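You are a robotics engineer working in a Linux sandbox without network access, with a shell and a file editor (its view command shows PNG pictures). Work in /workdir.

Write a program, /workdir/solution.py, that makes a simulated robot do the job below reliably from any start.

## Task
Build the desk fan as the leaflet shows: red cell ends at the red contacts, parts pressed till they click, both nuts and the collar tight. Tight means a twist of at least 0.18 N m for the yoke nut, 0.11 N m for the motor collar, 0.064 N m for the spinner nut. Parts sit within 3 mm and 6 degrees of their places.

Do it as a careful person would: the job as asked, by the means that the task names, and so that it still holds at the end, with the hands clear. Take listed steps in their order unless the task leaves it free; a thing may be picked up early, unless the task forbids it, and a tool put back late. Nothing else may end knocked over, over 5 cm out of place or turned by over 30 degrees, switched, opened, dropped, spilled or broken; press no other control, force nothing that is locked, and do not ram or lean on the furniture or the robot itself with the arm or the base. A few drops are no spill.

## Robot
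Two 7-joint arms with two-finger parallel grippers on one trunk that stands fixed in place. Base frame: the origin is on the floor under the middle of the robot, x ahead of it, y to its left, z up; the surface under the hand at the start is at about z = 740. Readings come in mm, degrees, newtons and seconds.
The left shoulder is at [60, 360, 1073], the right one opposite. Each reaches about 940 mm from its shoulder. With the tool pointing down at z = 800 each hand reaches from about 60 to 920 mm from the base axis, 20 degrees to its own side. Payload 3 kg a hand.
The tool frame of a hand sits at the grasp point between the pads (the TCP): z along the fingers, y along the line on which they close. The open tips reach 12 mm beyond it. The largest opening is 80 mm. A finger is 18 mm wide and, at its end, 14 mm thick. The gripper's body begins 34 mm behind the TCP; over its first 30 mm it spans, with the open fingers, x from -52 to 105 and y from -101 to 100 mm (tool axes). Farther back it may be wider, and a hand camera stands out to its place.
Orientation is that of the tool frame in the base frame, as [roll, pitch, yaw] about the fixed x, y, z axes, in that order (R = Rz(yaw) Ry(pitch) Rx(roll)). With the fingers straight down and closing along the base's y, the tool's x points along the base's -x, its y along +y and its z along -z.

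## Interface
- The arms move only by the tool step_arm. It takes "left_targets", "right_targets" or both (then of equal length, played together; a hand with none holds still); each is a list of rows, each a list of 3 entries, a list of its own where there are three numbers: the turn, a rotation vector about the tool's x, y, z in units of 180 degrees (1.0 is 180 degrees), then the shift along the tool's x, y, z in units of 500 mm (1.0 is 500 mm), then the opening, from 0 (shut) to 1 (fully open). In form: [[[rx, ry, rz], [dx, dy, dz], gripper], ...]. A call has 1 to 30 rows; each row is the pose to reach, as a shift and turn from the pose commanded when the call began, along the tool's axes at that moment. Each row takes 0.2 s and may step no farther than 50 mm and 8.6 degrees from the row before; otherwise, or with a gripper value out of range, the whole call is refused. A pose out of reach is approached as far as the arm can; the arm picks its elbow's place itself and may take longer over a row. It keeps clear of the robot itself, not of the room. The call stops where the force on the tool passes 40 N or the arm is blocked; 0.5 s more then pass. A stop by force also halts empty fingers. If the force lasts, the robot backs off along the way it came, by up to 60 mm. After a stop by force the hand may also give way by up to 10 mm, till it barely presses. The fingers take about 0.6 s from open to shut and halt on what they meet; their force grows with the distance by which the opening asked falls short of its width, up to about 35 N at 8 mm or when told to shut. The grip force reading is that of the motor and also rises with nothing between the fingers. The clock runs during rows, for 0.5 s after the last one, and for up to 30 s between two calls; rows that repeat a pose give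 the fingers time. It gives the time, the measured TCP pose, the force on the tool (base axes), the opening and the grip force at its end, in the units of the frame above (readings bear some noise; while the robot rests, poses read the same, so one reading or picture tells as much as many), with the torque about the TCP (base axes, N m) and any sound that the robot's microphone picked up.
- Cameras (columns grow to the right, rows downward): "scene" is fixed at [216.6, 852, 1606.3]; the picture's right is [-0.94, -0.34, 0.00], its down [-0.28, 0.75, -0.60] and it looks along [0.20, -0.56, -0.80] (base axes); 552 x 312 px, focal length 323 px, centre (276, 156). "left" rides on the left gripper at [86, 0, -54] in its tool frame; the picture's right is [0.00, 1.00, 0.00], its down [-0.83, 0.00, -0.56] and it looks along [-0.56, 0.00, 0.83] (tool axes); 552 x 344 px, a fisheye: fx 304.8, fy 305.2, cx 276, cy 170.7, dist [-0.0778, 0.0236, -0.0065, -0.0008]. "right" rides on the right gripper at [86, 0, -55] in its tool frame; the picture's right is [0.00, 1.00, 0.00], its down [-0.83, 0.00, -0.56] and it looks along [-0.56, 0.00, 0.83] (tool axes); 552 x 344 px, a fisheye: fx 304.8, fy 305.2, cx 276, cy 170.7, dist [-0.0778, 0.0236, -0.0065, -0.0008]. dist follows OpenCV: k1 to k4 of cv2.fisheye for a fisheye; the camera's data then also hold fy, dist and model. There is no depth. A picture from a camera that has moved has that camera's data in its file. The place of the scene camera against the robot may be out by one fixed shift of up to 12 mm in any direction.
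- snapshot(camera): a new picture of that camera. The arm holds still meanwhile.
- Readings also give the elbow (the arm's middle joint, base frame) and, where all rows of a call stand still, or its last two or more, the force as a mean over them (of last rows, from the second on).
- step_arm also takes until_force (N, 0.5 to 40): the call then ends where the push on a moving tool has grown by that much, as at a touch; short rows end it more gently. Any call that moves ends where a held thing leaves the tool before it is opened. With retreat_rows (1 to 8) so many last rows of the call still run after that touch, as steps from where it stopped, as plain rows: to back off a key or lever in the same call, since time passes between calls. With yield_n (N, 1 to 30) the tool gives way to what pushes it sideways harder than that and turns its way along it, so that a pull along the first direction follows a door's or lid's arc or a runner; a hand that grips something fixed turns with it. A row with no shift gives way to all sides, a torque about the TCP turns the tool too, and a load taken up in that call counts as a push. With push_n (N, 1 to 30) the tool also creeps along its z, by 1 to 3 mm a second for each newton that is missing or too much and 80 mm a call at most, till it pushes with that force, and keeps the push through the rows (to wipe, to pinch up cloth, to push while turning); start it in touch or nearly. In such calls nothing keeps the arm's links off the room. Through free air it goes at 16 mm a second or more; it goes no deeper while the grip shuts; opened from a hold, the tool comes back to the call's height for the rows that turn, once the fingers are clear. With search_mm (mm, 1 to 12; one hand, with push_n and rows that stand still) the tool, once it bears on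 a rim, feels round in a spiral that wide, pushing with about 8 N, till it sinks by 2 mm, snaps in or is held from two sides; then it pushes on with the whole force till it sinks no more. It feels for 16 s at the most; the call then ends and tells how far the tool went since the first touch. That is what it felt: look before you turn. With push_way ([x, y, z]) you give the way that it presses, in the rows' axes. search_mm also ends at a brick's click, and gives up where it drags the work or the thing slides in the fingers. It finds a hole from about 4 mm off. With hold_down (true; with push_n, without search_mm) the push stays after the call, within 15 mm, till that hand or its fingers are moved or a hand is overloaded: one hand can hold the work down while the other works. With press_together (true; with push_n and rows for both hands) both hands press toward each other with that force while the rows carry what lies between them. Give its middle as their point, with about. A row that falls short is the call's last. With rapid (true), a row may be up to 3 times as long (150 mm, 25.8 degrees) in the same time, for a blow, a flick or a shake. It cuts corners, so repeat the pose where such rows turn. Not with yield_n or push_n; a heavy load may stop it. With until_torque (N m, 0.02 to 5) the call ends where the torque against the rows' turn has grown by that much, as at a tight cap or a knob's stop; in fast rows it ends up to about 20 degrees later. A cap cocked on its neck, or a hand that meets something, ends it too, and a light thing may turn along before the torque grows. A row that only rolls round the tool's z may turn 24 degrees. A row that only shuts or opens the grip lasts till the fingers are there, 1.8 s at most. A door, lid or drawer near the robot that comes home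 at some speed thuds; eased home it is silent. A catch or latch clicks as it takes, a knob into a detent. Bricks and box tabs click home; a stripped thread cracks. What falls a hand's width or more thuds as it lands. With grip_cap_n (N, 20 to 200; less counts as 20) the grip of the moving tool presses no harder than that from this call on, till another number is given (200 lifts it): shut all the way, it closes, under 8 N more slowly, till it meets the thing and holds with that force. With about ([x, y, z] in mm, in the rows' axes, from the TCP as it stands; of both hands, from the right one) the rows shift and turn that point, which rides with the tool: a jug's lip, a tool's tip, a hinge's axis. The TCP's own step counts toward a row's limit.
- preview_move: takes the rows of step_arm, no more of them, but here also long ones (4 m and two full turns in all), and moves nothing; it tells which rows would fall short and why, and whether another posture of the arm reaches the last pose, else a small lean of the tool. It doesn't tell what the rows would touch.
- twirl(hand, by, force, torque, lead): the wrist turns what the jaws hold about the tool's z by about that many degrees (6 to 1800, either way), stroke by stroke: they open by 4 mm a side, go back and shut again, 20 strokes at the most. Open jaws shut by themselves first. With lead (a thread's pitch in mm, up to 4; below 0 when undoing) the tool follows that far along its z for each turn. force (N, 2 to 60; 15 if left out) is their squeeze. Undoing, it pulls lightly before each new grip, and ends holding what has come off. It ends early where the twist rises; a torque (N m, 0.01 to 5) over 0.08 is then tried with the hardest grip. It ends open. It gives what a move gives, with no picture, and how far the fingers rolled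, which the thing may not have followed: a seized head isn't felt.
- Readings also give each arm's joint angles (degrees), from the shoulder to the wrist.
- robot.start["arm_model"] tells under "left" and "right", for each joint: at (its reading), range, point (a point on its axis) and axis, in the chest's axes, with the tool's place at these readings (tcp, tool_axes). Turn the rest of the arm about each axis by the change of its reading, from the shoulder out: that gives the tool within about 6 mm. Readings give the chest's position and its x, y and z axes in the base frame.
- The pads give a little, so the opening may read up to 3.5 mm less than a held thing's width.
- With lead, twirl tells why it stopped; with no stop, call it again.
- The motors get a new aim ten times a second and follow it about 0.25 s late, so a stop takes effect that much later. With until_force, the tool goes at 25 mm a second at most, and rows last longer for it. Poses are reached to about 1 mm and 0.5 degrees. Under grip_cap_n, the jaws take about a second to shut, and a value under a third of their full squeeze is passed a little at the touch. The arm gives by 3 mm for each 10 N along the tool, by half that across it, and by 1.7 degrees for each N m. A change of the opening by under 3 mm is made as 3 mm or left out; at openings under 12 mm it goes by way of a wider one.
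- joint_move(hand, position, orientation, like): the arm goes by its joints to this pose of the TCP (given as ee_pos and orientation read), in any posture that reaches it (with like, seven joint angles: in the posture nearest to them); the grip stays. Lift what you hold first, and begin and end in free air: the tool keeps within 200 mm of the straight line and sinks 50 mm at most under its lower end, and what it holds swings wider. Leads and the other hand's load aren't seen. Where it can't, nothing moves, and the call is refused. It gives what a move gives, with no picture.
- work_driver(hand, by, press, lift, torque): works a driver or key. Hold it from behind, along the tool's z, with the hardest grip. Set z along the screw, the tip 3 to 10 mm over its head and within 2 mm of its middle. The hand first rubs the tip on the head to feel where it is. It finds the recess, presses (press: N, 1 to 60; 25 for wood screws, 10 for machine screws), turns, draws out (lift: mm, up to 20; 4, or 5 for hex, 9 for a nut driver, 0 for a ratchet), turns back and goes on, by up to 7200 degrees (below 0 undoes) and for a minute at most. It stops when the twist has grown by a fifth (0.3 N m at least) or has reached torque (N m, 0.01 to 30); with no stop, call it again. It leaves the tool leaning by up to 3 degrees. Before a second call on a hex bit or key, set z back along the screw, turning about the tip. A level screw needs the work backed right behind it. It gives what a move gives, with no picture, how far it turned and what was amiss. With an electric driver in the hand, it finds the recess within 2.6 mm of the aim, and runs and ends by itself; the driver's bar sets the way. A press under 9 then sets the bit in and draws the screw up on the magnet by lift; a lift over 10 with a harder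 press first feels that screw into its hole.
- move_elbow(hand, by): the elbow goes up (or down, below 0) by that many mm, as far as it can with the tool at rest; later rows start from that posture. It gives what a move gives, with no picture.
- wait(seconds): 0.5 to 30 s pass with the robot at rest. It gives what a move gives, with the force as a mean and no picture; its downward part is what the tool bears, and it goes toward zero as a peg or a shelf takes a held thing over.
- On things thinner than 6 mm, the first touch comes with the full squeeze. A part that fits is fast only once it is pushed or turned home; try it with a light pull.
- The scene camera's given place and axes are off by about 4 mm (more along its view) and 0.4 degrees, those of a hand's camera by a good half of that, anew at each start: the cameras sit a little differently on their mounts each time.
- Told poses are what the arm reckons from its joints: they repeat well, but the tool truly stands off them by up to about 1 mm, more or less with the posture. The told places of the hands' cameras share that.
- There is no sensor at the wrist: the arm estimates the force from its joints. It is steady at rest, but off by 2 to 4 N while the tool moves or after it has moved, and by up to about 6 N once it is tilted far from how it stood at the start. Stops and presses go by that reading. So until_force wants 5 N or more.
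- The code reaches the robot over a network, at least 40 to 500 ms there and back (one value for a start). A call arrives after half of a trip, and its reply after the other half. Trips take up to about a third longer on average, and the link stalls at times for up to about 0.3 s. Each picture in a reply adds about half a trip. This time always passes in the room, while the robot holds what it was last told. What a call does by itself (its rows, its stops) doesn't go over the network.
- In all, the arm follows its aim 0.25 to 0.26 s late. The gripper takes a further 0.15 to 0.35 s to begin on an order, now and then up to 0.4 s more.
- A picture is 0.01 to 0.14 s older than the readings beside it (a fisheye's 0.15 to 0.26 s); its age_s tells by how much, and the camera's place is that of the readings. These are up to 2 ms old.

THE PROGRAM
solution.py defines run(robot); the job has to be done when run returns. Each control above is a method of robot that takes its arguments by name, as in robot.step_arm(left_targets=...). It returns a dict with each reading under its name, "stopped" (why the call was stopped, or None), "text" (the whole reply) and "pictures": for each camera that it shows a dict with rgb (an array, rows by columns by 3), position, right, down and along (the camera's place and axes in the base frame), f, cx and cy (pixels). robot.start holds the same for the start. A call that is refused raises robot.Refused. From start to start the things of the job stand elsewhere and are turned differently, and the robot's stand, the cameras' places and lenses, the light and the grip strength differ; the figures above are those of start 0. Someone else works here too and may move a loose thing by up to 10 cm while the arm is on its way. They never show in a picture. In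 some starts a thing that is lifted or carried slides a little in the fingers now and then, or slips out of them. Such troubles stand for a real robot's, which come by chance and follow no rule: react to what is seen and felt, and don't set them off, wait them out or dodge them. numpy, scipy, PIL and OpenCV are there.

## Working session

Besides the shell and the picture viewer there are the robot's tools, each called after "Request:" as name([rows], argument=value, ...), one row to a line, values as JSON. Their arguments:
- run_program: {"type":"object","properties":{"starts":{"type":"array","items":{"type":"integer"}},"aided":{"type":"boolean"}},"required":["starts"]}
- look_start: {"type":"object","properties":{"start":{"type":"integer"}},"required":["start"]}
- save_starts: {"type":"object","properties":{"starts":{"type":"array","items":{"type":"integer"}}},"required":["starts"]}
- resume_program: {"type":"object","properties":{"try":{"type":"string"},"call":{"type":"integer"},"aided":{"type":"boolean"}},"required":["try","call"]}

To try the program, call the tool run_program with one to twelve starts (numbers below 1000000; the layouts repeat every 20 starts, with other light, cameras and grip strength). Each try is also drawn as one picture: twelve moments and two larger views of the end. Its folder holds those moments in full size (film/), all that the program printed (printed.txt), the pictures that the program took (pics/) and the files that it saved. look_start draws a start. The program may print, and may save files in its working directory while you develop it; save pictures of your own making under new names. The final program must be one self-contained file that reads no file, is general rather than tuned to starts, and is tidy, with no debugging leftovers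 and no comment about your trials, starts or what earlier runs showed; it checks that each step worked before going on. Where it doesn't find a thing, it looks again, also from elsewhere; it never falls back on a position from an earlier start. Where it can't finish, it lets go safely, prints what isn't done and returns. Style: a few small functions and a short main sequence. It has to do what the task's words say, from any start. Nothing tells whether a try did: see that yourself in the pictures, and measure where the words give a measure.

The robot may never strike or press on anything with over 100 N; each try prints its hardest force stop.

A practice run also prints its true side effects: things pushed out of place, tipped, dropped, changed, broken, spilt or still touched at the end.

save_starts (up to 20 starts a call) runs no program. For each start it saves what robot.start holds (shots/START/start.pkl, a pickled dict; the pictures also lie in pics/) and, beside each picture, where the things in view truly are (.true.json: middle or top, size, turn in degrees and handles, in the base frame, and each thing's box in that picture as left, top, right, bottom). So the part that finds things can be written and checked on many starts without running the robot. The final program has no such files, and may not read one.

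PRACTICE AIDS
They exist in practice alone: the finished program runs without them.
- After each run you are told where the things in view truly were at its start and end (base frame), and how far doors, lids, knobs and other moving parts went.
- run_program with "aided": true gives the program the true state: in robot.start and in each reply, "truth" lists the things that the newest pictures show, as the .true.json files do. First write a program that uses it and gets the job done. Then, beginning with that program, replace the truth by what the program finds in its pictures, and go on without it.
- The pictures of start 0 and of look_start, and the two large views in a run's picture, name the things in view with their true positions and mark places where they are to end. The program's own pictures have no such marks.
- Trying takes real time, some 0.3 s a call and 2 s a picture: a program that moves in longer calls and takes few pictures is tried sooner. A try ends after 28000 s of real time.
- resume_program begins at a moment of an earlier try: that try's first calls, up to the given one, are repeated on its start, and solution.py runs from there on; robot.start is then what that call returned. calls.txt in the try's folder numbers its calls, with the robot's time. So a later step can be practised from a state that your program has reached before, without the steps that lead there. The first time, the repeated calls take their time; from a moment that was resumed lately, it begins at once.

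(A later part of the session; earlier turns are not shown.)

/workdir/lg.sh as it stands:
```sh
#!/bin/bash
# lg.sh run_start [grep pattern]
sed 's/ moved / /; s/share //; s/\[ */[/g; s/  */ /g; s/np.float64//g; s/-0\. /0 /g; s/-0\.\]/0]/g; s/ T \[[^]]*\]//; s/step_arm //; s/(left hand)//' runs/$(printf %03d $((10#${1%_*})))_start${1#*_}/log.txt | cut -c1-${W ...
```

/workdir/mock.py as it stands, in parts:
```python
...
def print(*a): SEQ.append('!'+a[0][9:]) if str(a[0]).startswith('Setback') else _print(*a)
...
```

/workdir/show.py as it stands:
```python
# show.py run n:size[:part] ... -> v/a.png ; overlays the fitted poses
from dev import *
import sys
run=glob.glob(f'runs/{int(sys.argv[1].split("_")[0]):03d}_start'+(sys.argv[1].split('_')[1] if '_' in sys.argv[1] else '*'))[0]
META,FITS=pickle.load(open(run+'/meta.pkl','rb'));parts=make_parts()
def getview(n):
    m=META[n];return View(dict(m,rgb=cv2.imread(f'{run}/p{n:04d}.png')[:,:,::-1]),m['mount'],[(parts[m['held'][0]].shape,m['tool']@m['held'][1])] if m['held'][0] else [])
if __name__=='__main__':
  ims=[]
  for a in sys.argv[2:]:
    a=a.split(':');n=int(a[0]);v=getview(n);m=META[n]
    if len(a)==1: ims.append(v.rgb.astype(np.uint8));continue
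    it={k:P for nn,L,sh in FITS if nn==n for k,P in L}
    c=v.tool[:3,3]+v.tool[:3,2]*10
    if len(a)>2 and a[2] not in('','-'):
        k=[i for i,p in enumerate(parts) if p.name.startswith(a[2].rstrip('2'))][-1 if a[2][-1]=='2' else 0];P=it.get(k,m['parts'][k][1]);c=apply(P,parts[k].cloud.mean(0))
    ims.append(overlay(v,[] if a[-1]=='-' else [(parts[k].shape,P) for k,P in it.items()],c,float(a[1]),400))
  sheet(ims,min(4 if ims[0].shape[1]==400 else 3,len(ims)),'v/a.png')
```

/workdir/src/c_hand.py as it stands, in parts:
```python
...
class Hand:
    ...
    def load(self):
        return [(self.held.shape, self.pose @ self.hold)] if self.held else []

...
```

```bash
cd /workdir; cat > tr.py <<'E'
# tr.py RUN_START from to names... : truth in the pictures, only changes
import pickle,sys,glob
r,s=sys.argv[1].split('_');M,F=pickle.load(open(f'runs/{int(r):03d}_start{s}/meta.pkl','rb'));last=None
for n in sorted(M):
    if int(sys.argv[2])<=n<=int(sys.argv[3]):
        L=[(t['name'].split()[-1],*[int(c) for c in t['centre']],int(t['yaw']),t['tilt']) for t in M[n]['truth'] if any(a in t['name'] for a in sys.argv[4:])]
        if L and L!=last: print(n,*L);last=L
E
cat > dt.sh <<'E'
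#!/bin/bash
# dt.sh RUN_START from to
awk -v a=$2 -v b=$3 '$1>=a && $1<=b' runs/$(printf %03d $((10#${1%_*})))_start${1#*_}/detail.txt | sed "s/step_arm //; s/ (left hand)//; s/, / /g; s/'until_force': /u/; s/'push_n': /p/; s/'stopped': //; s/'//g" | cut -c1-${W:-170}
E
chmod +x dt.sh; python3 tr.py 32_53 636 912 drum "pivot cap" "fan motor" | cut -c1-170 | awk 'NR%1==0' | head -40; ./dt.sh 32_53 817 823; ./dt.sh 32_53 887 890; ls v | head -30
```

```text
641 ('drum', 588, 268, 841, -139, 0) ('cap', 421, -23, 747, 94, 90) ('cap', 406, -188, 747, 86, 90) ('motor', 675, -86, 756, 21, 90)
692 ('drum', 588, 268, 841, -139, 0) ('cap', 422, -23, 747, 101, 90) ('cap', 406, -188, 747, 86, 90) ('motor', 675, -86, 756, 21, 90)
701 ('drum', 588, 268, 841, -139, 0) ('cap', 443, -58, 751, -85, 0) ('cap', 406, -188, 747, 86, 90) ('motor', 675, -86, 756, 21, 90)
712 ('drum', 588, 268, 841, -139, 0) ('cap', 443, -58, 751, -85, 1) ('cap', 406, -188, 747, 86, 90) ('motor', 675, -86, 756, 21, 90)
715 ('drum', 588, 268, 841, -139, 0) ('cap', 650, 321, 946, 41, 0) ('cap', 406, -188, 747, 86, 90) ('motor', 675, -86, 756, 21, 90)
717 ('drum', 588, 268, 841, -139, 0) ('cap', 649, 321, 895, 41, 0) ('cap', 406, -188, 747, 86, 90) ('motor', 675, -86, 756, 21, 90)
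726 ('drum', 589, 269, 841, -141, 0) ('cap', 652, 321, 866, 39, 0) ('cap', 406, -188, 747, 86, 90) ('motor', 675, -86, 756, 21, 90)
742 ('drum', 589, 269, 841, -141, 0) ('cap', 652, 321, 866, 39, 0) ('cap', 406, -188, 747, 120, 90) ('motor', 675, -86, 756, 21, 90)
751 ('drum', 589, 269, 841, -141, 0) ('cap', 652, 321, 866, 39, 0) ('cap', 371, -130, 751, -94, 0) ('motor', 675, -86, 756, 21, 90)
765 ('drum', 589, 269, 841, -141, 0) ('cap', 652, 321, 866, 39, 0) ('cap', 525, 216, 945, -141, 0) ('motor', 675, -86, 756, 21, 90)
767 ('drum', 589, 269, 841, -141, 0) ('cap', 652, 321, 866, 39, 0) ('cap', 525, 216, 895, -141, 0) ('motor', 675, -86, 756, 21, 90)
776 ('drum', 589, 269, 841, -140, 0) ('cap', 651, 321, 866, 40, 0) ('cap', 525, 216, 867, -141, 0) ('motor', 675, -86, 756, 21, 90)
791 ('drum', 589, 269, 841, -140, 0) ('cap', 651, 321, 866, 40, 0) ('cap', 525, 216, 867, -141, 0) ('motor', 675, -86, 756, -69, 90)
800 ('drum', 589, 269, 841, -140, 0) ('cap', 651, 321, 866, 40, 0) ('cap', 525, 216, 867, -141, 0) ('motor', 442, -58, 772, -130, 0)
814 ('drum', 589, 269, 841, -140, 0) ('cap', 651, 321, 866, 40, 0) ('cap', 525, 216, 867, -141, 0) ('motor', 589, 268, 927, -63, 0)
816 ('drum', 589, 269, 841, -140, 0) ('cap', 651, 321, 866, 40, 0) ('cap', 525, 216, 867, -141, 0) ('motor', 589, 268, 877, -63, 0)
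825 ('drum', 588, 269, 840, -140, 0) ('cap', 651, 321, 866, 40, 0) ('cap', 525, 216, 866, -141, 0) ('motor', 589, 269, 843, -63, 0)
866 ('drum', 588, 268, 840, -141, 0) ('cap', 651, 321, 866, 40, 0) ('cap', 525, 216, 866, -141, 0) ('motor', 588, 269, 843, -63, 0)
883 ('drum', 587, 269, 840, -141, 0) ('cap', 650, 321, 866, 39, 0) ('cap', 524, 216, 866, -141, 0) ('motor', 587, 269, 843, -64, 0)
896 ('drum', 588, 268, 840, 179, 0) ('cap', 670, 267, 866, 0, 0) ('cap', 506, 269, 866, 179, 0) ('motor', 588, 268, 842, 148, 0)
903 ('drum', 589, 267, 840, 155, 0) ('cap', 663, 233, 866, -25, 0) ('cap', 514, 302, 866, 155, 0) ('motor', 589, 267, 842, 123, 0)
910 ('drum', 590, 267, 840, 130, 0) ('cap', 643, 204, 866, -50, 0) ('cap', 537, 329, 866, 130, 0) ('motor', 590, 267, 842, 99, 0)
817 1541.9 l 1 {u9} [588.3 266.4 870.9] [179.9 -0.2 159.8] F [1.4 0.8 -1.1] T [-0.11 0.3 0.15] w 30.9 41.6 
818 1542.9 l 1 {u9} [588.0 269.0 864.1] [-180.0 -0.2 159.4] F [1.0 1.0 -0.9] T [-0.1 0.22 0.07] w 30.9 42.0 
819 1544.8 l 1 {u7} [588.6 267.3 844.0] [-180.0 -0.2 159.3] F [0.8 -0.1 0.4] T [-0.04 0.15 0.2] w 30.9 41.6 {row 1: touch heard: snap}
820 1545.9 l 1 {u7} [588.7 267.4 844.0] [180.0 0.0 159.6] F [1.0 -0.5 0.3] T [0.11 0.2 0.19] w 30.9 41.5 {row 1: touch}
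821 1546.8 l 1  [588.7 267.4 844.0] [180.0 0.0 159.6] F [1.3 -0.4 0.4] T [0.1 0.22 0.19] w 30.9 42.1 
822 1548.1 l 1  [588.7 267.4 844.0] [180.0 0.0 159.6] F [1.2 -0.7 0.1] T [0.1 0.21 0.19] w 38.0 0.1 
823 1549.1 l 1  [588.0 267.5 883.7] [180.0 0.0 159.6] F [1.4 0.4 1.6] T [-0.06 0.28 -0.06] w 38.0 0.2 
887 1682.0 l 6 {p6} [586.5 267.2 845.7] [-179.7 -0.1 26.3] F [-3.4 3.3 6.4] T [-0.13 0.17 0.17] w 50.8 42.1 
888 1684.4 l 6  [586.2 266.4 846.1] [-179.8 -0.1 96.2] F [1.2 1.5 -0.3] T [-0.18 0.31 0.1] w 59.8 0.0 
889 1687.3 l 6 {p6} [585.7 267.0 845.6] [-179.7 -0.2 26.1] F [0.4 0.1 6.5] T [-0.17 0.18 0.14] w 50.6 42.2 {heard: snap}
890 1689.7 l 6  [586.1 266.4 846.1] [-179.8 0.0 96.3] F [0.9 0.2 -0.5] T [-0.09 0.29 0.05] w 60.6 0.0 
a.png
b.png
l0.txt
l1.txt
leaf0.png
leaf1.png
leaf2.png
m0.txt
m1.txt
```

```bash
cd /workdir; W=150 ./lg.sh 32_46 "^==|^!!|gap|tips|seat|#| pick [a-z ]*(left|right)" | sed 's/== state before//; s/ tilt//; s/stopped.: .row//' | tr '\n' ';' | sed 's/; \([a-z ]*\) call/\n\1 call/g' | cut -c1-420
```

```text
!! Setback: not found: motor
board call 106 t 267.40; pick board left 45 -32 [274.1 -136.6]; # 123 {' 1 : the held thing left the tool'}; pick board left 0 0 home; # 155 {'heard': 'snap'}; gap board -0.29 [0.1 -0.2] [-5.3 1.4 17.5] 1; seat board [0. -44.1 8.7] [0. 0 -0.5] -0.10
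cell call 162 t 416.90; pick cell left 15 15 home; gap cell 0.93 [0.1 0.5] [0.8 2.9 1.8] 0; # 189 {' 1 : touch', 'heard': 'snap'}; tips cell 1.35 [0.9 -0.9 0.2] 1; seat cell [-35.1 3.9 13. ] [-0.1 0.4 -0.1] -0.00
cell call 195 t 474.70; pick cell left 0 0 home; gap cell 1.22 [0.1 0.5] [0.6 -2.7 4.7] 0; # 222 {'heard': 'snap'}; tips cell 1.45 [-3. 0.6 10.6] 1; seat cell [35.4 4.1 13. ] [0.4 0.4 0.1] -0.00
weight call 227 t 531.70; pick weight left 0 0 home;!! Setback: the weight is not where it should be
weight call 262 t 597.80; pick weight left 0 0 home; gap weight 0.31 [0.2 0.2] [1. -0.4 3. ] 0; seat weight [0.4 -0.4 4.4] [0.4 -0.4 -0.2] -60.00
cover call 289 t 676.20; pick cover left 30 30 home; # 313 {'heard': 'snap'}; gap cover -0.27 [-0.5 0.1] [-5.9 1. 22.3] 1; seat cover [0. 0. 11.9] [0. 0. 0] 0.10
button call 320 t 735.80; pick button left 0 0 home; # 340 {' 1 : touch', 'heard': 'snap'}; gap button 0.06 [0.1 -0.1] [1.6 -1.6 0. ] 1; seat button [-19.1 0.3 22. ] [-0.1 0.3 0.3] 15.00
knob call 348 t 782.10; pick knob left 15 15 home; # 370 {'the left tool went since the first touch': [-1.9, 9.6, -3.6]}; # 372 {'heard': 'snap'}; gap knob 0.03 [-1.3 8.8] [-1.2 2.7 17.6] 1; seat knob [18.9 0.2 20.7] [-0.1 0.2 -0.6] -0.00
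yoke call 379 t 849.10; pick yoke left 0 0 home;!! Setback: the yoke is not where it should be
yoke call 416 t 921.50; pick yoke left 0 0 home;!! Setback: the yoke is not where it should be
yoke call 451 t 1018.70; pick yoke left 0 0 home; gap yoke 0.69 [-0.4 -0.3] [0.9 -1.2 1.4] 0; seat yoke [0.1 -0.1 17.5] [0.1 -0.1 0.5] -0.00
yoke nut call 480 t 1102.10; pick yoke nut left 0 0 home; gap yoke nut 7.09 [-0.3 0. ] [-1.5 1. 8.6] 0; seat yoke nut [0.4 -0.2 40. ] [0.4 -0.2 -1.6] 45.00
drum call 790 t 1796.10; pick drum left 0 0 home; gap drum -0.23 [-0.6 -0.3] [2. -2.5 5.1] 0; seat drum [0. 0. 36.1] [0. 0. 0.1] -0.10
cap call 817 t 1841.80; pick cap left -15 51 [539.3 35.9]; pick cap left -15 -15 home; # 862 {'the left tool went since the first touch': [-3.0, -3.5, 0.4]};!! Setback: the cap does not go in
cap call 899 t 2019.50; pick cap left -15 51 [298.8 -179.8]; pick cap left 0 0 home; # 941 {' 1 : touch', 'heard': 'snap'}; gap cap -0.96 [0 -0.3] [1.6 -3.3 4.2] 1; seat cap [-81.3 0. 85. ] [0. -0.7 -0.5] 0.20
cap call 949 t 2145.70; pick cap left -15 -15 home; # 974 {'the left tool went since the first touch': [-2.6, 4.0, 0.0]};!! Setback: the cap does not go in
cap call 1012 t 2285.00; pick cap left -15 -15 home; # 1037 {'the left tool went since the first touch': [-1.9, 3.9, -0.1]};!! Setback: the cap does not go in
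cap call 1073 t 2447.30; pick cap left -15 -15 home; # 1098 {'the left tool went since the first touch': [-3.8, -3.8, -0.9]};!! Setback: the cap does not go in
cap call 1135 t 2610.80; pick cap left -15 -15 home; # 1159 {'heard': 'snap'}; gap cap -0.66 [1.4 0.1] [5.6 -3. 10.8] 1; seat cap [81.8 0 85.1] [0 0.2 -0.4] -0.00
motor call 1168 t 2709.60;!! Setback: the motor is not where it should be
motor call 1204 t 2781.60;!! Setback: the motor is not where it should be
motor call 1242 t 2882.70;!! Setback: the motor is not where it should be
motor call 1278 t 2982.90;!! Setback: the motor is not where it should be
motor call 1316 t 3085.20;!! Setback: the motor is not where it should be
motor call 1352 t 3185.60;!! Setback: the motor is not where it should be
motor call 1390 t 3286.80;!! Setback: the motor is not where it should be;
```

View /workdir/v/leaf1.png

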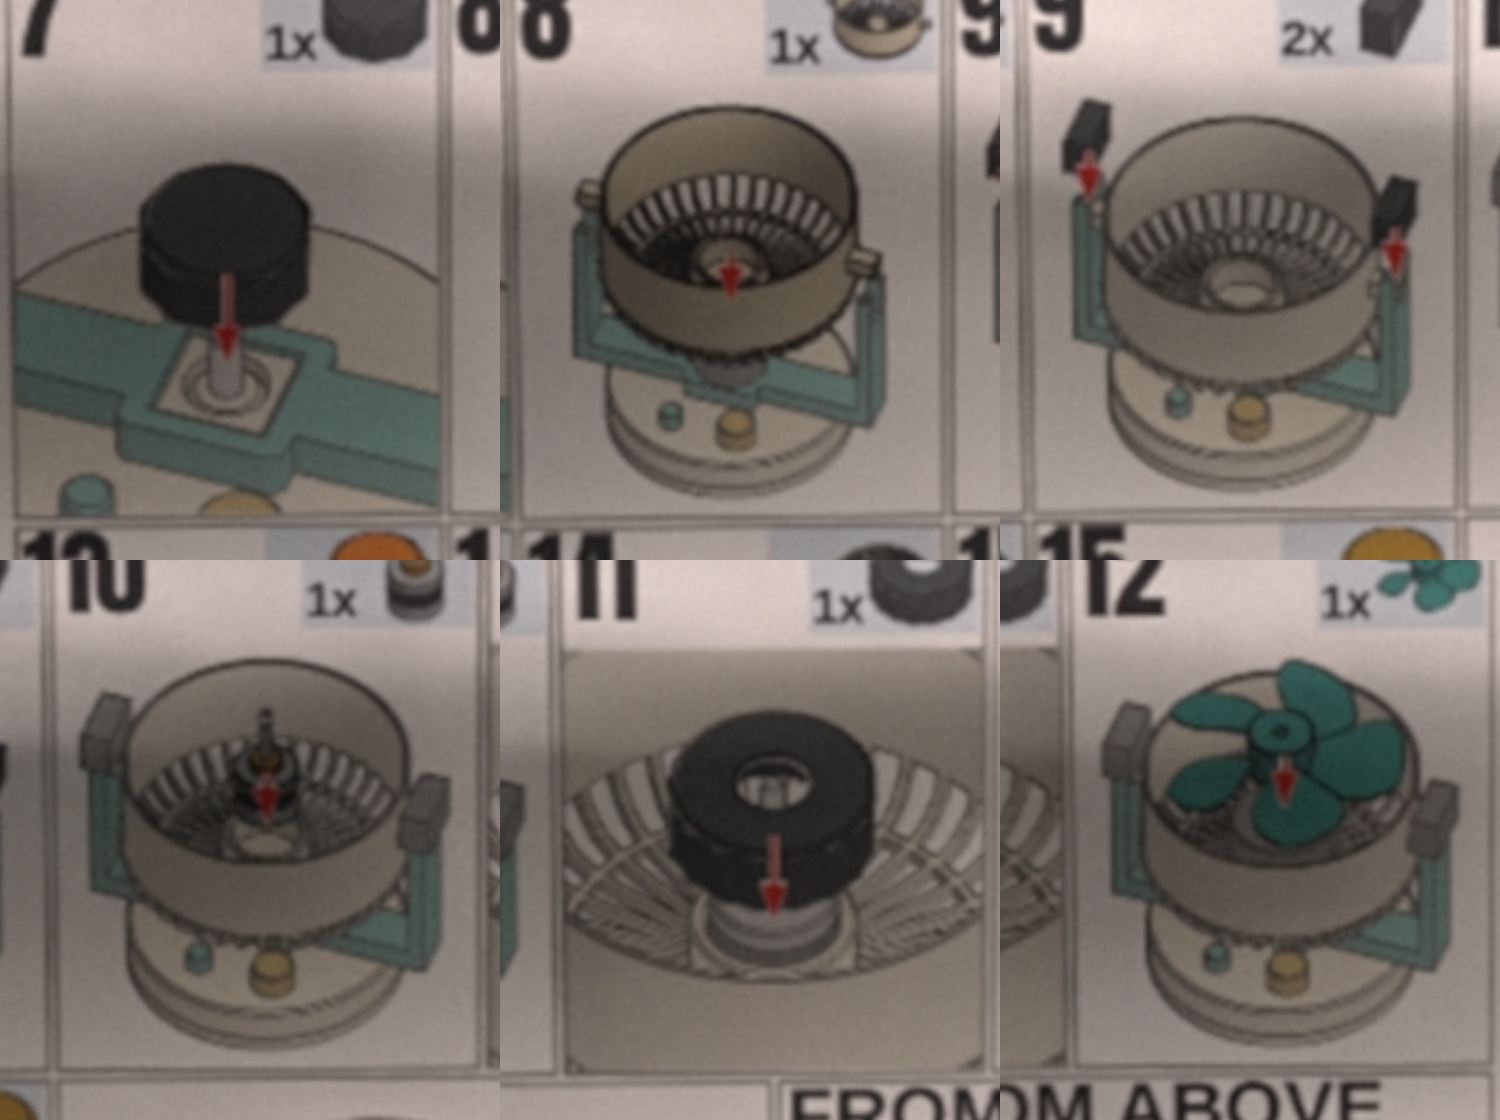

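```bash
cd /workdir; grep -h -B1 -A1 "snap" runs/02[1-7]_start29/log.txt | grep -v "fit\|^--" | cut -c1-150 | head -30; grep -h "snap" runs/02[1-7]_start29/detail.txt | cut -c1-230 | head -12
```

```text
   push 8 off [0.2 1.1 8.4] rot [-0.   0.2 -0.1] F [ 0.5  2.7 -0.5] T [ 0. -7. 20.] w 30.80
   # 511 step_arm {'heard': 'snap'}
   push 15 off [ 1.2 -0.5  0.6] rot [ 0.2  0.2 -0.1] F [-3.8  1.3 14.5] T [11.  8. 24.] w 30.80
   push 8 off [0.6 0.1 1.9] rot [-0.1  0.   0.1] F [-1.4 -1.   8.1] T [-2.  5. 12.] w 30.50
   # 556 step_arm {'heard': 'snap, snap'}
   push 15 off [0.6 0.3 0.6] rot [-0.2 -0.1  0. ] F [-3.6 -0.8 14.5] T [-5. -4. 11.] w 30.50
== state lined motor call 598 t 1039.60
   # 599 step_arm {'stopped': 'row 1 (left hand): touch', 'heard': 'snap'}
   lowered off [-0.3 -0.7  0.6] rot [-0.3  0.2 -0.1] F [-0.5 -0.2 -3.1] T [-14.  21.  18.] w 30.50
== state end call 623 t 1119.30
   # 624 twirl {'heard': 'snap', 'fingers rolled': 360.0, 'strokes': 4}
2 [486.9 225.6 846.8] [ 0.6  0.3 -0.4] [ 1. -4. 21.] 64.50 -121.50 [([487.0, 227.0, 830.0], -3.0, 0), ([487.0, 227.0, 769.0], 82.0, 0), ([487.0, 227.0
   push 15 off [ 0.7 -0.5  1.2] rot [-0.2 -0.2 -0.1] F [-3.8  0.2 14. ] T [-31. -15.  25.] w 40.50
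   # 841 step_arm {'heard': 'snap'}
   push 22 off [ 0.4 -0.8  0.1] rot [-0.2 -0.2 -0.1] F [-7.1  1.8 21.8] T [-28. -10.  25.] w 40.50
   seat [-0.5  0.8 18.3]
   # 881 step_arm {'heard': 'snap'}
511 885.4 step_arm l 5 {'push_n': 15} [494.3, 142.5, 872.8] [-179.7, 0.5, 89.5] F [-3.8, 1.3, 14.5] T [0.11, 0.08, 0.24] w 30.8 37.1 {'heard': 'snap'}
556 964.6 step_arm l 5 {'push_n': 15} [492.4, 308.5, 874.2] [179.9, -0.7, 90.9] F [-3.6, -0.8, 14.5] T [-0.05, -0.04, 0.11] w 30.5 37.1 {'heard': 'snap, snap'}
599 1041.7 step_arm l 1 {'until_force': 6} [492.9, 226.5, 843.3] [179.9, 2.0, 75.3] F [-0.5, -0.2, -3.1] T [-0.14, 0.21, 0.18] w 30.5 36.6 {'stopped': 'row 1 (left hand): touch', 'heard': 'snap'}
624 1149.7 twirl l 0 {'by': 360, 'torque': 0.2, 'lead': 2} [486.9, 225.6, 846.8] [-179.3, 1.6, 30.1] F [0.6, 0.3, -0.4] T [0.01, -0.04, 0.21] w 64.5 0.1 {'heard': 'snap', 'fingers rolled': 360.0, 'strokes': 4}
841 1453.3 step_arm l 5 {'push_n': 22} [486.6, 226.0, 896.5] [180.0, 0.4, -39.0] F [-7.1, 1.8, 21.8] T [-0.28, -0.1, 0.25] w 40.5 36.9 {'heard': 'snap'}
881 1520.6 step_arm l 1  [489.4, 224.2, 906.1] [179.9, -0.3, -37.1] F [-0.1, 1.8, -0.8] T [-0.22, -0.06, 0.18] w 30.2 0.0 {'heard': 'snap'}
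```

```bash
cd /workdir; W=130 ./lg.sh 32_46 | awk '/before weight call 227/,/^!!/' ; W=130 ./lg.sh 32_46 | awk '/before knob/,/before yoke nut/' | grep -v "follow_foot\|confirm\|width" ; W=130 ./lg.sh 32_46 | awk '/before cap call 949/,/^!!/'; ./dt.sh 32_46 970 974
```

```text
== state before weight call 227 t 531.70
 fit inspect 229 weight 0.39 [-0.8 1.6 0 ] [0 0 0] err [-2. 0.5 0.3]
 fit inspect 229 weight 0.72 [0.5 -0.1 -1.4] [0. 0 0] z+1.4 err [-1.4 0.5 -1.1]
 pick weight left tilt 0 0 home
 fit pick 233 weight 0.00 [0 -0.5 0. ] [0. 0. 0.] err [81.6 -56. -1.1]
!! Setback: the weight is not where it should be
== state before knob call 348 t 782.10
 fit inspect 350 knob 0.62 [-0.5 2. 0 ] [0. 0 0.] err [-0.7 0.5 0.6]
 fit inspect 350 knob 0.70 [0. 0 -0.1] [0. 0 0] z+0.1 err [-0.7 0.4 0.6]
 pick knob left tilt 15 15 home
 fit pick 354 knob 0.41 [0.1 1.5 0 ] [0. 0. 0] err [-0.6 2. 0.6]
 fit pick 354 knob 0.63 [-0.2 -0.2 -0.3] [0 0 0.] z+0.4 err [-0.8 1.8 0.2]
 fit pick 359 knob 0.77 [0.2 0.2 0. ] [0 0 0.] err [-1.6 1. -0.8] tilt1
 fit line_up 364 knob 0.79 [0. 0.1 0.3] [0 0. 0] err [-1. 1.2 -0.8]
 fit line_up 362 foot 6 0.77 [0. 0.4 0 ] [0 0 0] z+0.4 err [-0.4 0.8 0. ] y-0.5
 # 370 {'the left tool went since the first touch': [-1.9, 9.6, -3.6]}
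 # 372 {'heard': 'snap'}
 gap knob 0.03 [-1.3 8.8] [-1.2 2.7 17.6] 1
 seat knob [18.9 0.2 20.7] [-0.1 0.2 -0.6] -0.00
== state before yoke call 379 t 849.10
 fit inspect 381 yoke 0.32 [0. 0.5 0 ] [0 0 0] 8s err [-0.4 -1. -0.4] y0.1
 fit inspect 381 yoke 0.71 [0.1 0.1 -0.6] [0 0 0.] z+0.6 err [-0.3 -0.9 -1. ] y0.2
 pick yoke left tilt 0 0 home
 fit pick 385 yoke 0.19 [0.3 0.3 0 ] [0 0. -0.1] err [0 -0.6 -1. ] y0.1
!! Setback: the yoke is not where it should be
== state before yoke call 416 t 921.50
 fit inspect 418 yoke 0.32 [-0.3 0.8 0 ] [0. 0 0.2] 9s err [-0.6 -0.6 -1. ] y0.2
 fit inspect 418 yoke 0.71 [0. 0. -0.1] [0. 0 0.] z+0.8 err [-0.5 -0.6 -1.1] y0.2
 pick yoke left tilt 0 0 home
 fit pick 422 yoke 0.17 [0.2 0.2 0 ] [0. 0. -0.2] err [-0.3 -0.4 -1.1] y0.0
!! Setback: the yoke is not where it should be
== state before yoke call 451 t 1018.70
 fit inspect 453 yoke 0.32 [-0.5 0.7 0. ] [0. 0 0.] 8s err [-0.6 -0.5 -1.1] y0.2
 fit inspect 453 yoke 0.71 [0 0 0.] [0. 0 0] z+0.7 err [-0.6 -0.5 -1.1] y0.2
 pick yoke left tilt 0 0 home
 fit pick 457 yoke 0.39 [0.2 -0.3 0. ] [0 0. -0.2] err [-0.4 -0.8 -1.1] y0.0
 fit pick 457 yoke 0.69 [0 0.1 0 ] [0 0 0] z+0.8 err [-0.5 -0.7 -1.1] y0.0
 fit pick 462 yoke 0.85 [-0.4 0.6 0 ] [0 0 0.] err [-0.9 -0.1 -1.1] y0.1
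 fit line_up 467 yoke 0.73 [0 0.2 -0.4] [0. -0.1 0.1] err [-0.7 0.7 -0.4] y0.4
 fit line_up 465 foot 7 0.72 [-0.3 1. 0 ] [0 0 0] z+0.0 err [-0.3 0.3 0.4] y-0.6
 gap yoke 0.69 [-0.4 -0.3] [0.9 -1.2 1.4] 0
 seat yoke [0.1 -0.1 17.5] [0.1 -0.1 0.5] -0.00
== state before yoke nut call 480 t 1102.10
== state before cap call 949 t 2145.70
 fit inspect 951 cap 0.40 [-1. 1. 0] [0. 0 1.1] err [0.2 0.3 0.5] y-0.0
 fit inspect 951 cap 0.72 [0 0. -1.3] [0 0 -0.1] z+1.3 err [0.1 0.3 -0.7] y-0.2
 pick cap left tilt -15 -15 home
 fit pick 958 cap 0.53 [0 -0.6 0. ] [0. 0. 0.4] err [0.1 -0.3 -0.7] y0.3
 fit pick 958 cap 0.69 [0. -0.3 0.3] [0. 0. 0.2] z+1.0 err [0.1 -0.6 -0.4] y0.5
 fit pick 963 cap 0.74 [-0.2 -0.6 0 ] [0. 0 0.1] err [-0.1 -1.2 -0.4] y0.6
 width 30.40
 fit line_up 968 cap 0.58 [0 -0.2 0.1] [0. 0 0] err [1.2 -0.2 -1.4] y0.6
 fit line_up 966 foot 11 0.58 [0.2 -0.6 0.4] [0. 0. 0.1] z+1.3 err [-3.1 0.1 -0.9] y-0.9
 # 974 {'the left tool went since the first touch': [-2.6, 4.0, 0.0]}
!! Setback: the cap does not go in
970 2192.7 l 1 {u9} [585.2 182.1 889.5] [-179.9 15.1 -11.3] F [3.3 -1.2 0.3] T [0.18 0.35 0.1] w 30.4 36.7 
971 2194.2 l 1 {u7} [585.5 181.7 887.0] [-179.9 15.1 -11.3] F [3.8 -1.4 0.5] T [0.26 0.37 0.08] w 30.4 37.6 {row 1: touch}
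972 2195.5 l 1 {u7} [586.0 181.5 887.0] [-179.9 15.1 -11.3] F [2.7 -1.4 0.6] T [0.36 0.38 0.05] w 30.4 37.4 {row 1: touch}
973 2197.4 l 5 {p10} [586.4 181.3 886.5] [-180.0 14.8 -11.3] F [2.1 -1.3 9.9] T [0.19 0.38 0.17] w 30.4 37.4 
974 2214.5 l 5 {p12 search_mm: 4} [583.7 185.4 886.4] [179.9 14.8 -11.4] F [-1.0 -2.5 6.6] T [-0.07 -0.15 0.08] w 30.4 36.8 {the left tool went since the first touch: [-2
```

```bash
cd /workdir; python3 show.py 32_46 231:80:weight 353:50:knob 356:50:knob 358:50:knob 363:70:knob 383:240:yoke 420:240:yoke 968:80:cap2 2>&1 | tail -1; ls runs/032_start46 | grep -E "^p0(23|35|36|38|42|96)" | tr '\n' ' '
```

```text
KeyError: 353
p0231.png p0233.png p0239.png p0350.png p0352.png p0354.png p0357.png p0359.png p0362.png p0364.png p0381.png p0383.png p0385.png p0420.png p0422.png p0428.png p0961.png p0963.png p0966.png p0968.png 
```

```bash
cd /workdir; python3 show.py 32_46 364:70:knob 385:240:yoke 422:240:yoke 381:240:yoke 966:220:drum 968:220:drum 947:240:drum 949:240:drum; python3 tr.py 32_46 340 380 knob "fan foot"; ./dt.sh 32_46 365 373; python3 tr.py 32_46 790 1170 "fan foot" drum yoke| cut -c1-120 | head -20
```

```text
346 ('foot', 508, 186, 769, 5, 0) ('knob', 244, 171, 746, 63, 0)
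359 ('foot', 508, 186, 769, 5, 0) ('knob', 245, 172, 747, 62, 1)
362 ('foot', 508, 186, 769, 5, 0) ('knob', 531, 143, 850, 66, 0)
364 ('foot', 508, 186, 769, 5, 0) ('knob', 531, 143, 800, 66, 0)
377 ('foot', 509, 195, 769, 3, 0) ('knob', 530, 152, 777, 66, 0)
365 812.7 l 1 {u9} [529.9 145.0 804.8] [179.6 -14.8 139.5] F [1.3 0.2 0.6] T [-0.03 0.29 0.21] w 19.6 37.6 
366 813.9 l 1 {u9} [530.3 143.9 796.8] [179.7 -15.4 139.5] F [1.2 -0.4 0.6] T [0.27 0.14 0.09] w 19.6 36.7 
367 815.3 l 1 {u7} [530.0 144.1 792.8] [179.7 -15.4 139.5] F [-0.2 -0.8 0.1] T [0.2 0.22 0.07] w 19.6 36.7 {row 1: touch}
368 816.5 l 1 {u7} [530.0 144.2 792.6] [179.7 -15.4 139.5] F [0.6 -1.6 -0.1] T [0.43 0.16 0.27] w 19.6 37.0 {row 1: touch}
369 818.4 l 5 {p10} [530.5 143.9 792.3] [179.7 -15.5 139.5] F [-3.6 0.7 9.9] T [0.46 0.23 0.28] w 19.6 37.3 
370 834.5 l 5 {p12 search_mm: 4} [528.7 153.4 788.5] [179.6 -13.9 139.5] F [1.0 -0.3 7.5] T [0.17 0.06 -0.02] w 19.6 36.8 {the left tool went since the first touch: [-1.9
371 836.4 l 5 {p12} [528.7 153.1 788.4] [179.6 -13.9 139.6] F [-0.1 0.7 12.0] T [0.19 0.08 -0.01] w 19.6 36.5 
372 838.4 l 5 {p18} [528.8 153.0 787.5] [179.7 -13.9 139.6] F [-1.2 2.7 17.6] T [0.18 0.26 0.15] w 19.6 36.9 {heard: snap}
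373 839.5 l 1  [528.7 153.0 787.6] [179.7 -13.9 139.5] F [4.1 -0.4 2.4] T [0.11 0.18 0.17] w 19.6 37.2 
790 ('foot', 508, 195, 769, -10, 0) ('yoke', 508, 195, 819, 168, 0) ('nut', 508, 195, 791, -171, 0) ('drum', 506, 375, 7
801 ('foot', 508, 195, 769, -10, 0) ('yoke', 508, 195, 819, 168, 0) ('nut', 508, 195, 791, -171, 0) ('drum', 506, 374, 7
804 ('foot', 508, 195, 769, -10, 0) ('yoke', 508, 195, 819, 168, 0) ('nut', 508, 195, 791, -171, 0) ('drum', 507, 194, 9
806 ('foot', 508, 195, 769, -10, 0) ('yoke', 508, 195, 819, 168, 0) ('nut', 508, 195, 791, -171, 0) ('drum', 507, 194, 8
815 ('foot', 508, 195, 769, -11, 0) ('yoke', 508, 195, 819, 168, 0) ('nut', 508, 195, 791, -171, 0) ('drum', 508, 194, 8
874 ('foot', 510, 196, 769, -9, 0) ('yoke', 510, 196, 819, 170, 0) ('nut', 510, 196, 791, -170, 0) ('drum', 507, 196, 84
947 ('foot', 509, 196, 769, -10, 0) ('yoke', 509, 196, 819, 169, 0) ('nut', 509, 196, 791, -170, 0) ('drum', 506, 197, 8
989 ('foot', 510, 194, 769, -8, 0) ('yoke', 510, 194, 819, 171, 0) ('nut', 510, 194, 791, -168, 0) ('drum', 506, 195, 84
1050 ('foot', 512, 193, 769, -8, 0) ('yoke', 511, 193, 819, 171, 0) ('nut', 512, 193, 791, -168, 0) ('drum', 507, 194, 8
1112 ('foot', 513, 194, 769, -3, 0) ('yoke', 512, 194, 819, 176, 0) ('nut', 513, 194, 791, -163, 0) ('drum', 509, 195, 8
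1166 ('foot', 512, 195, 769, -3, 0) ('yoke', 512, 195, 819, 176, 0) ('nut', 512, 195, 791, -163, 0) ('drum', 509, 195, 8
```

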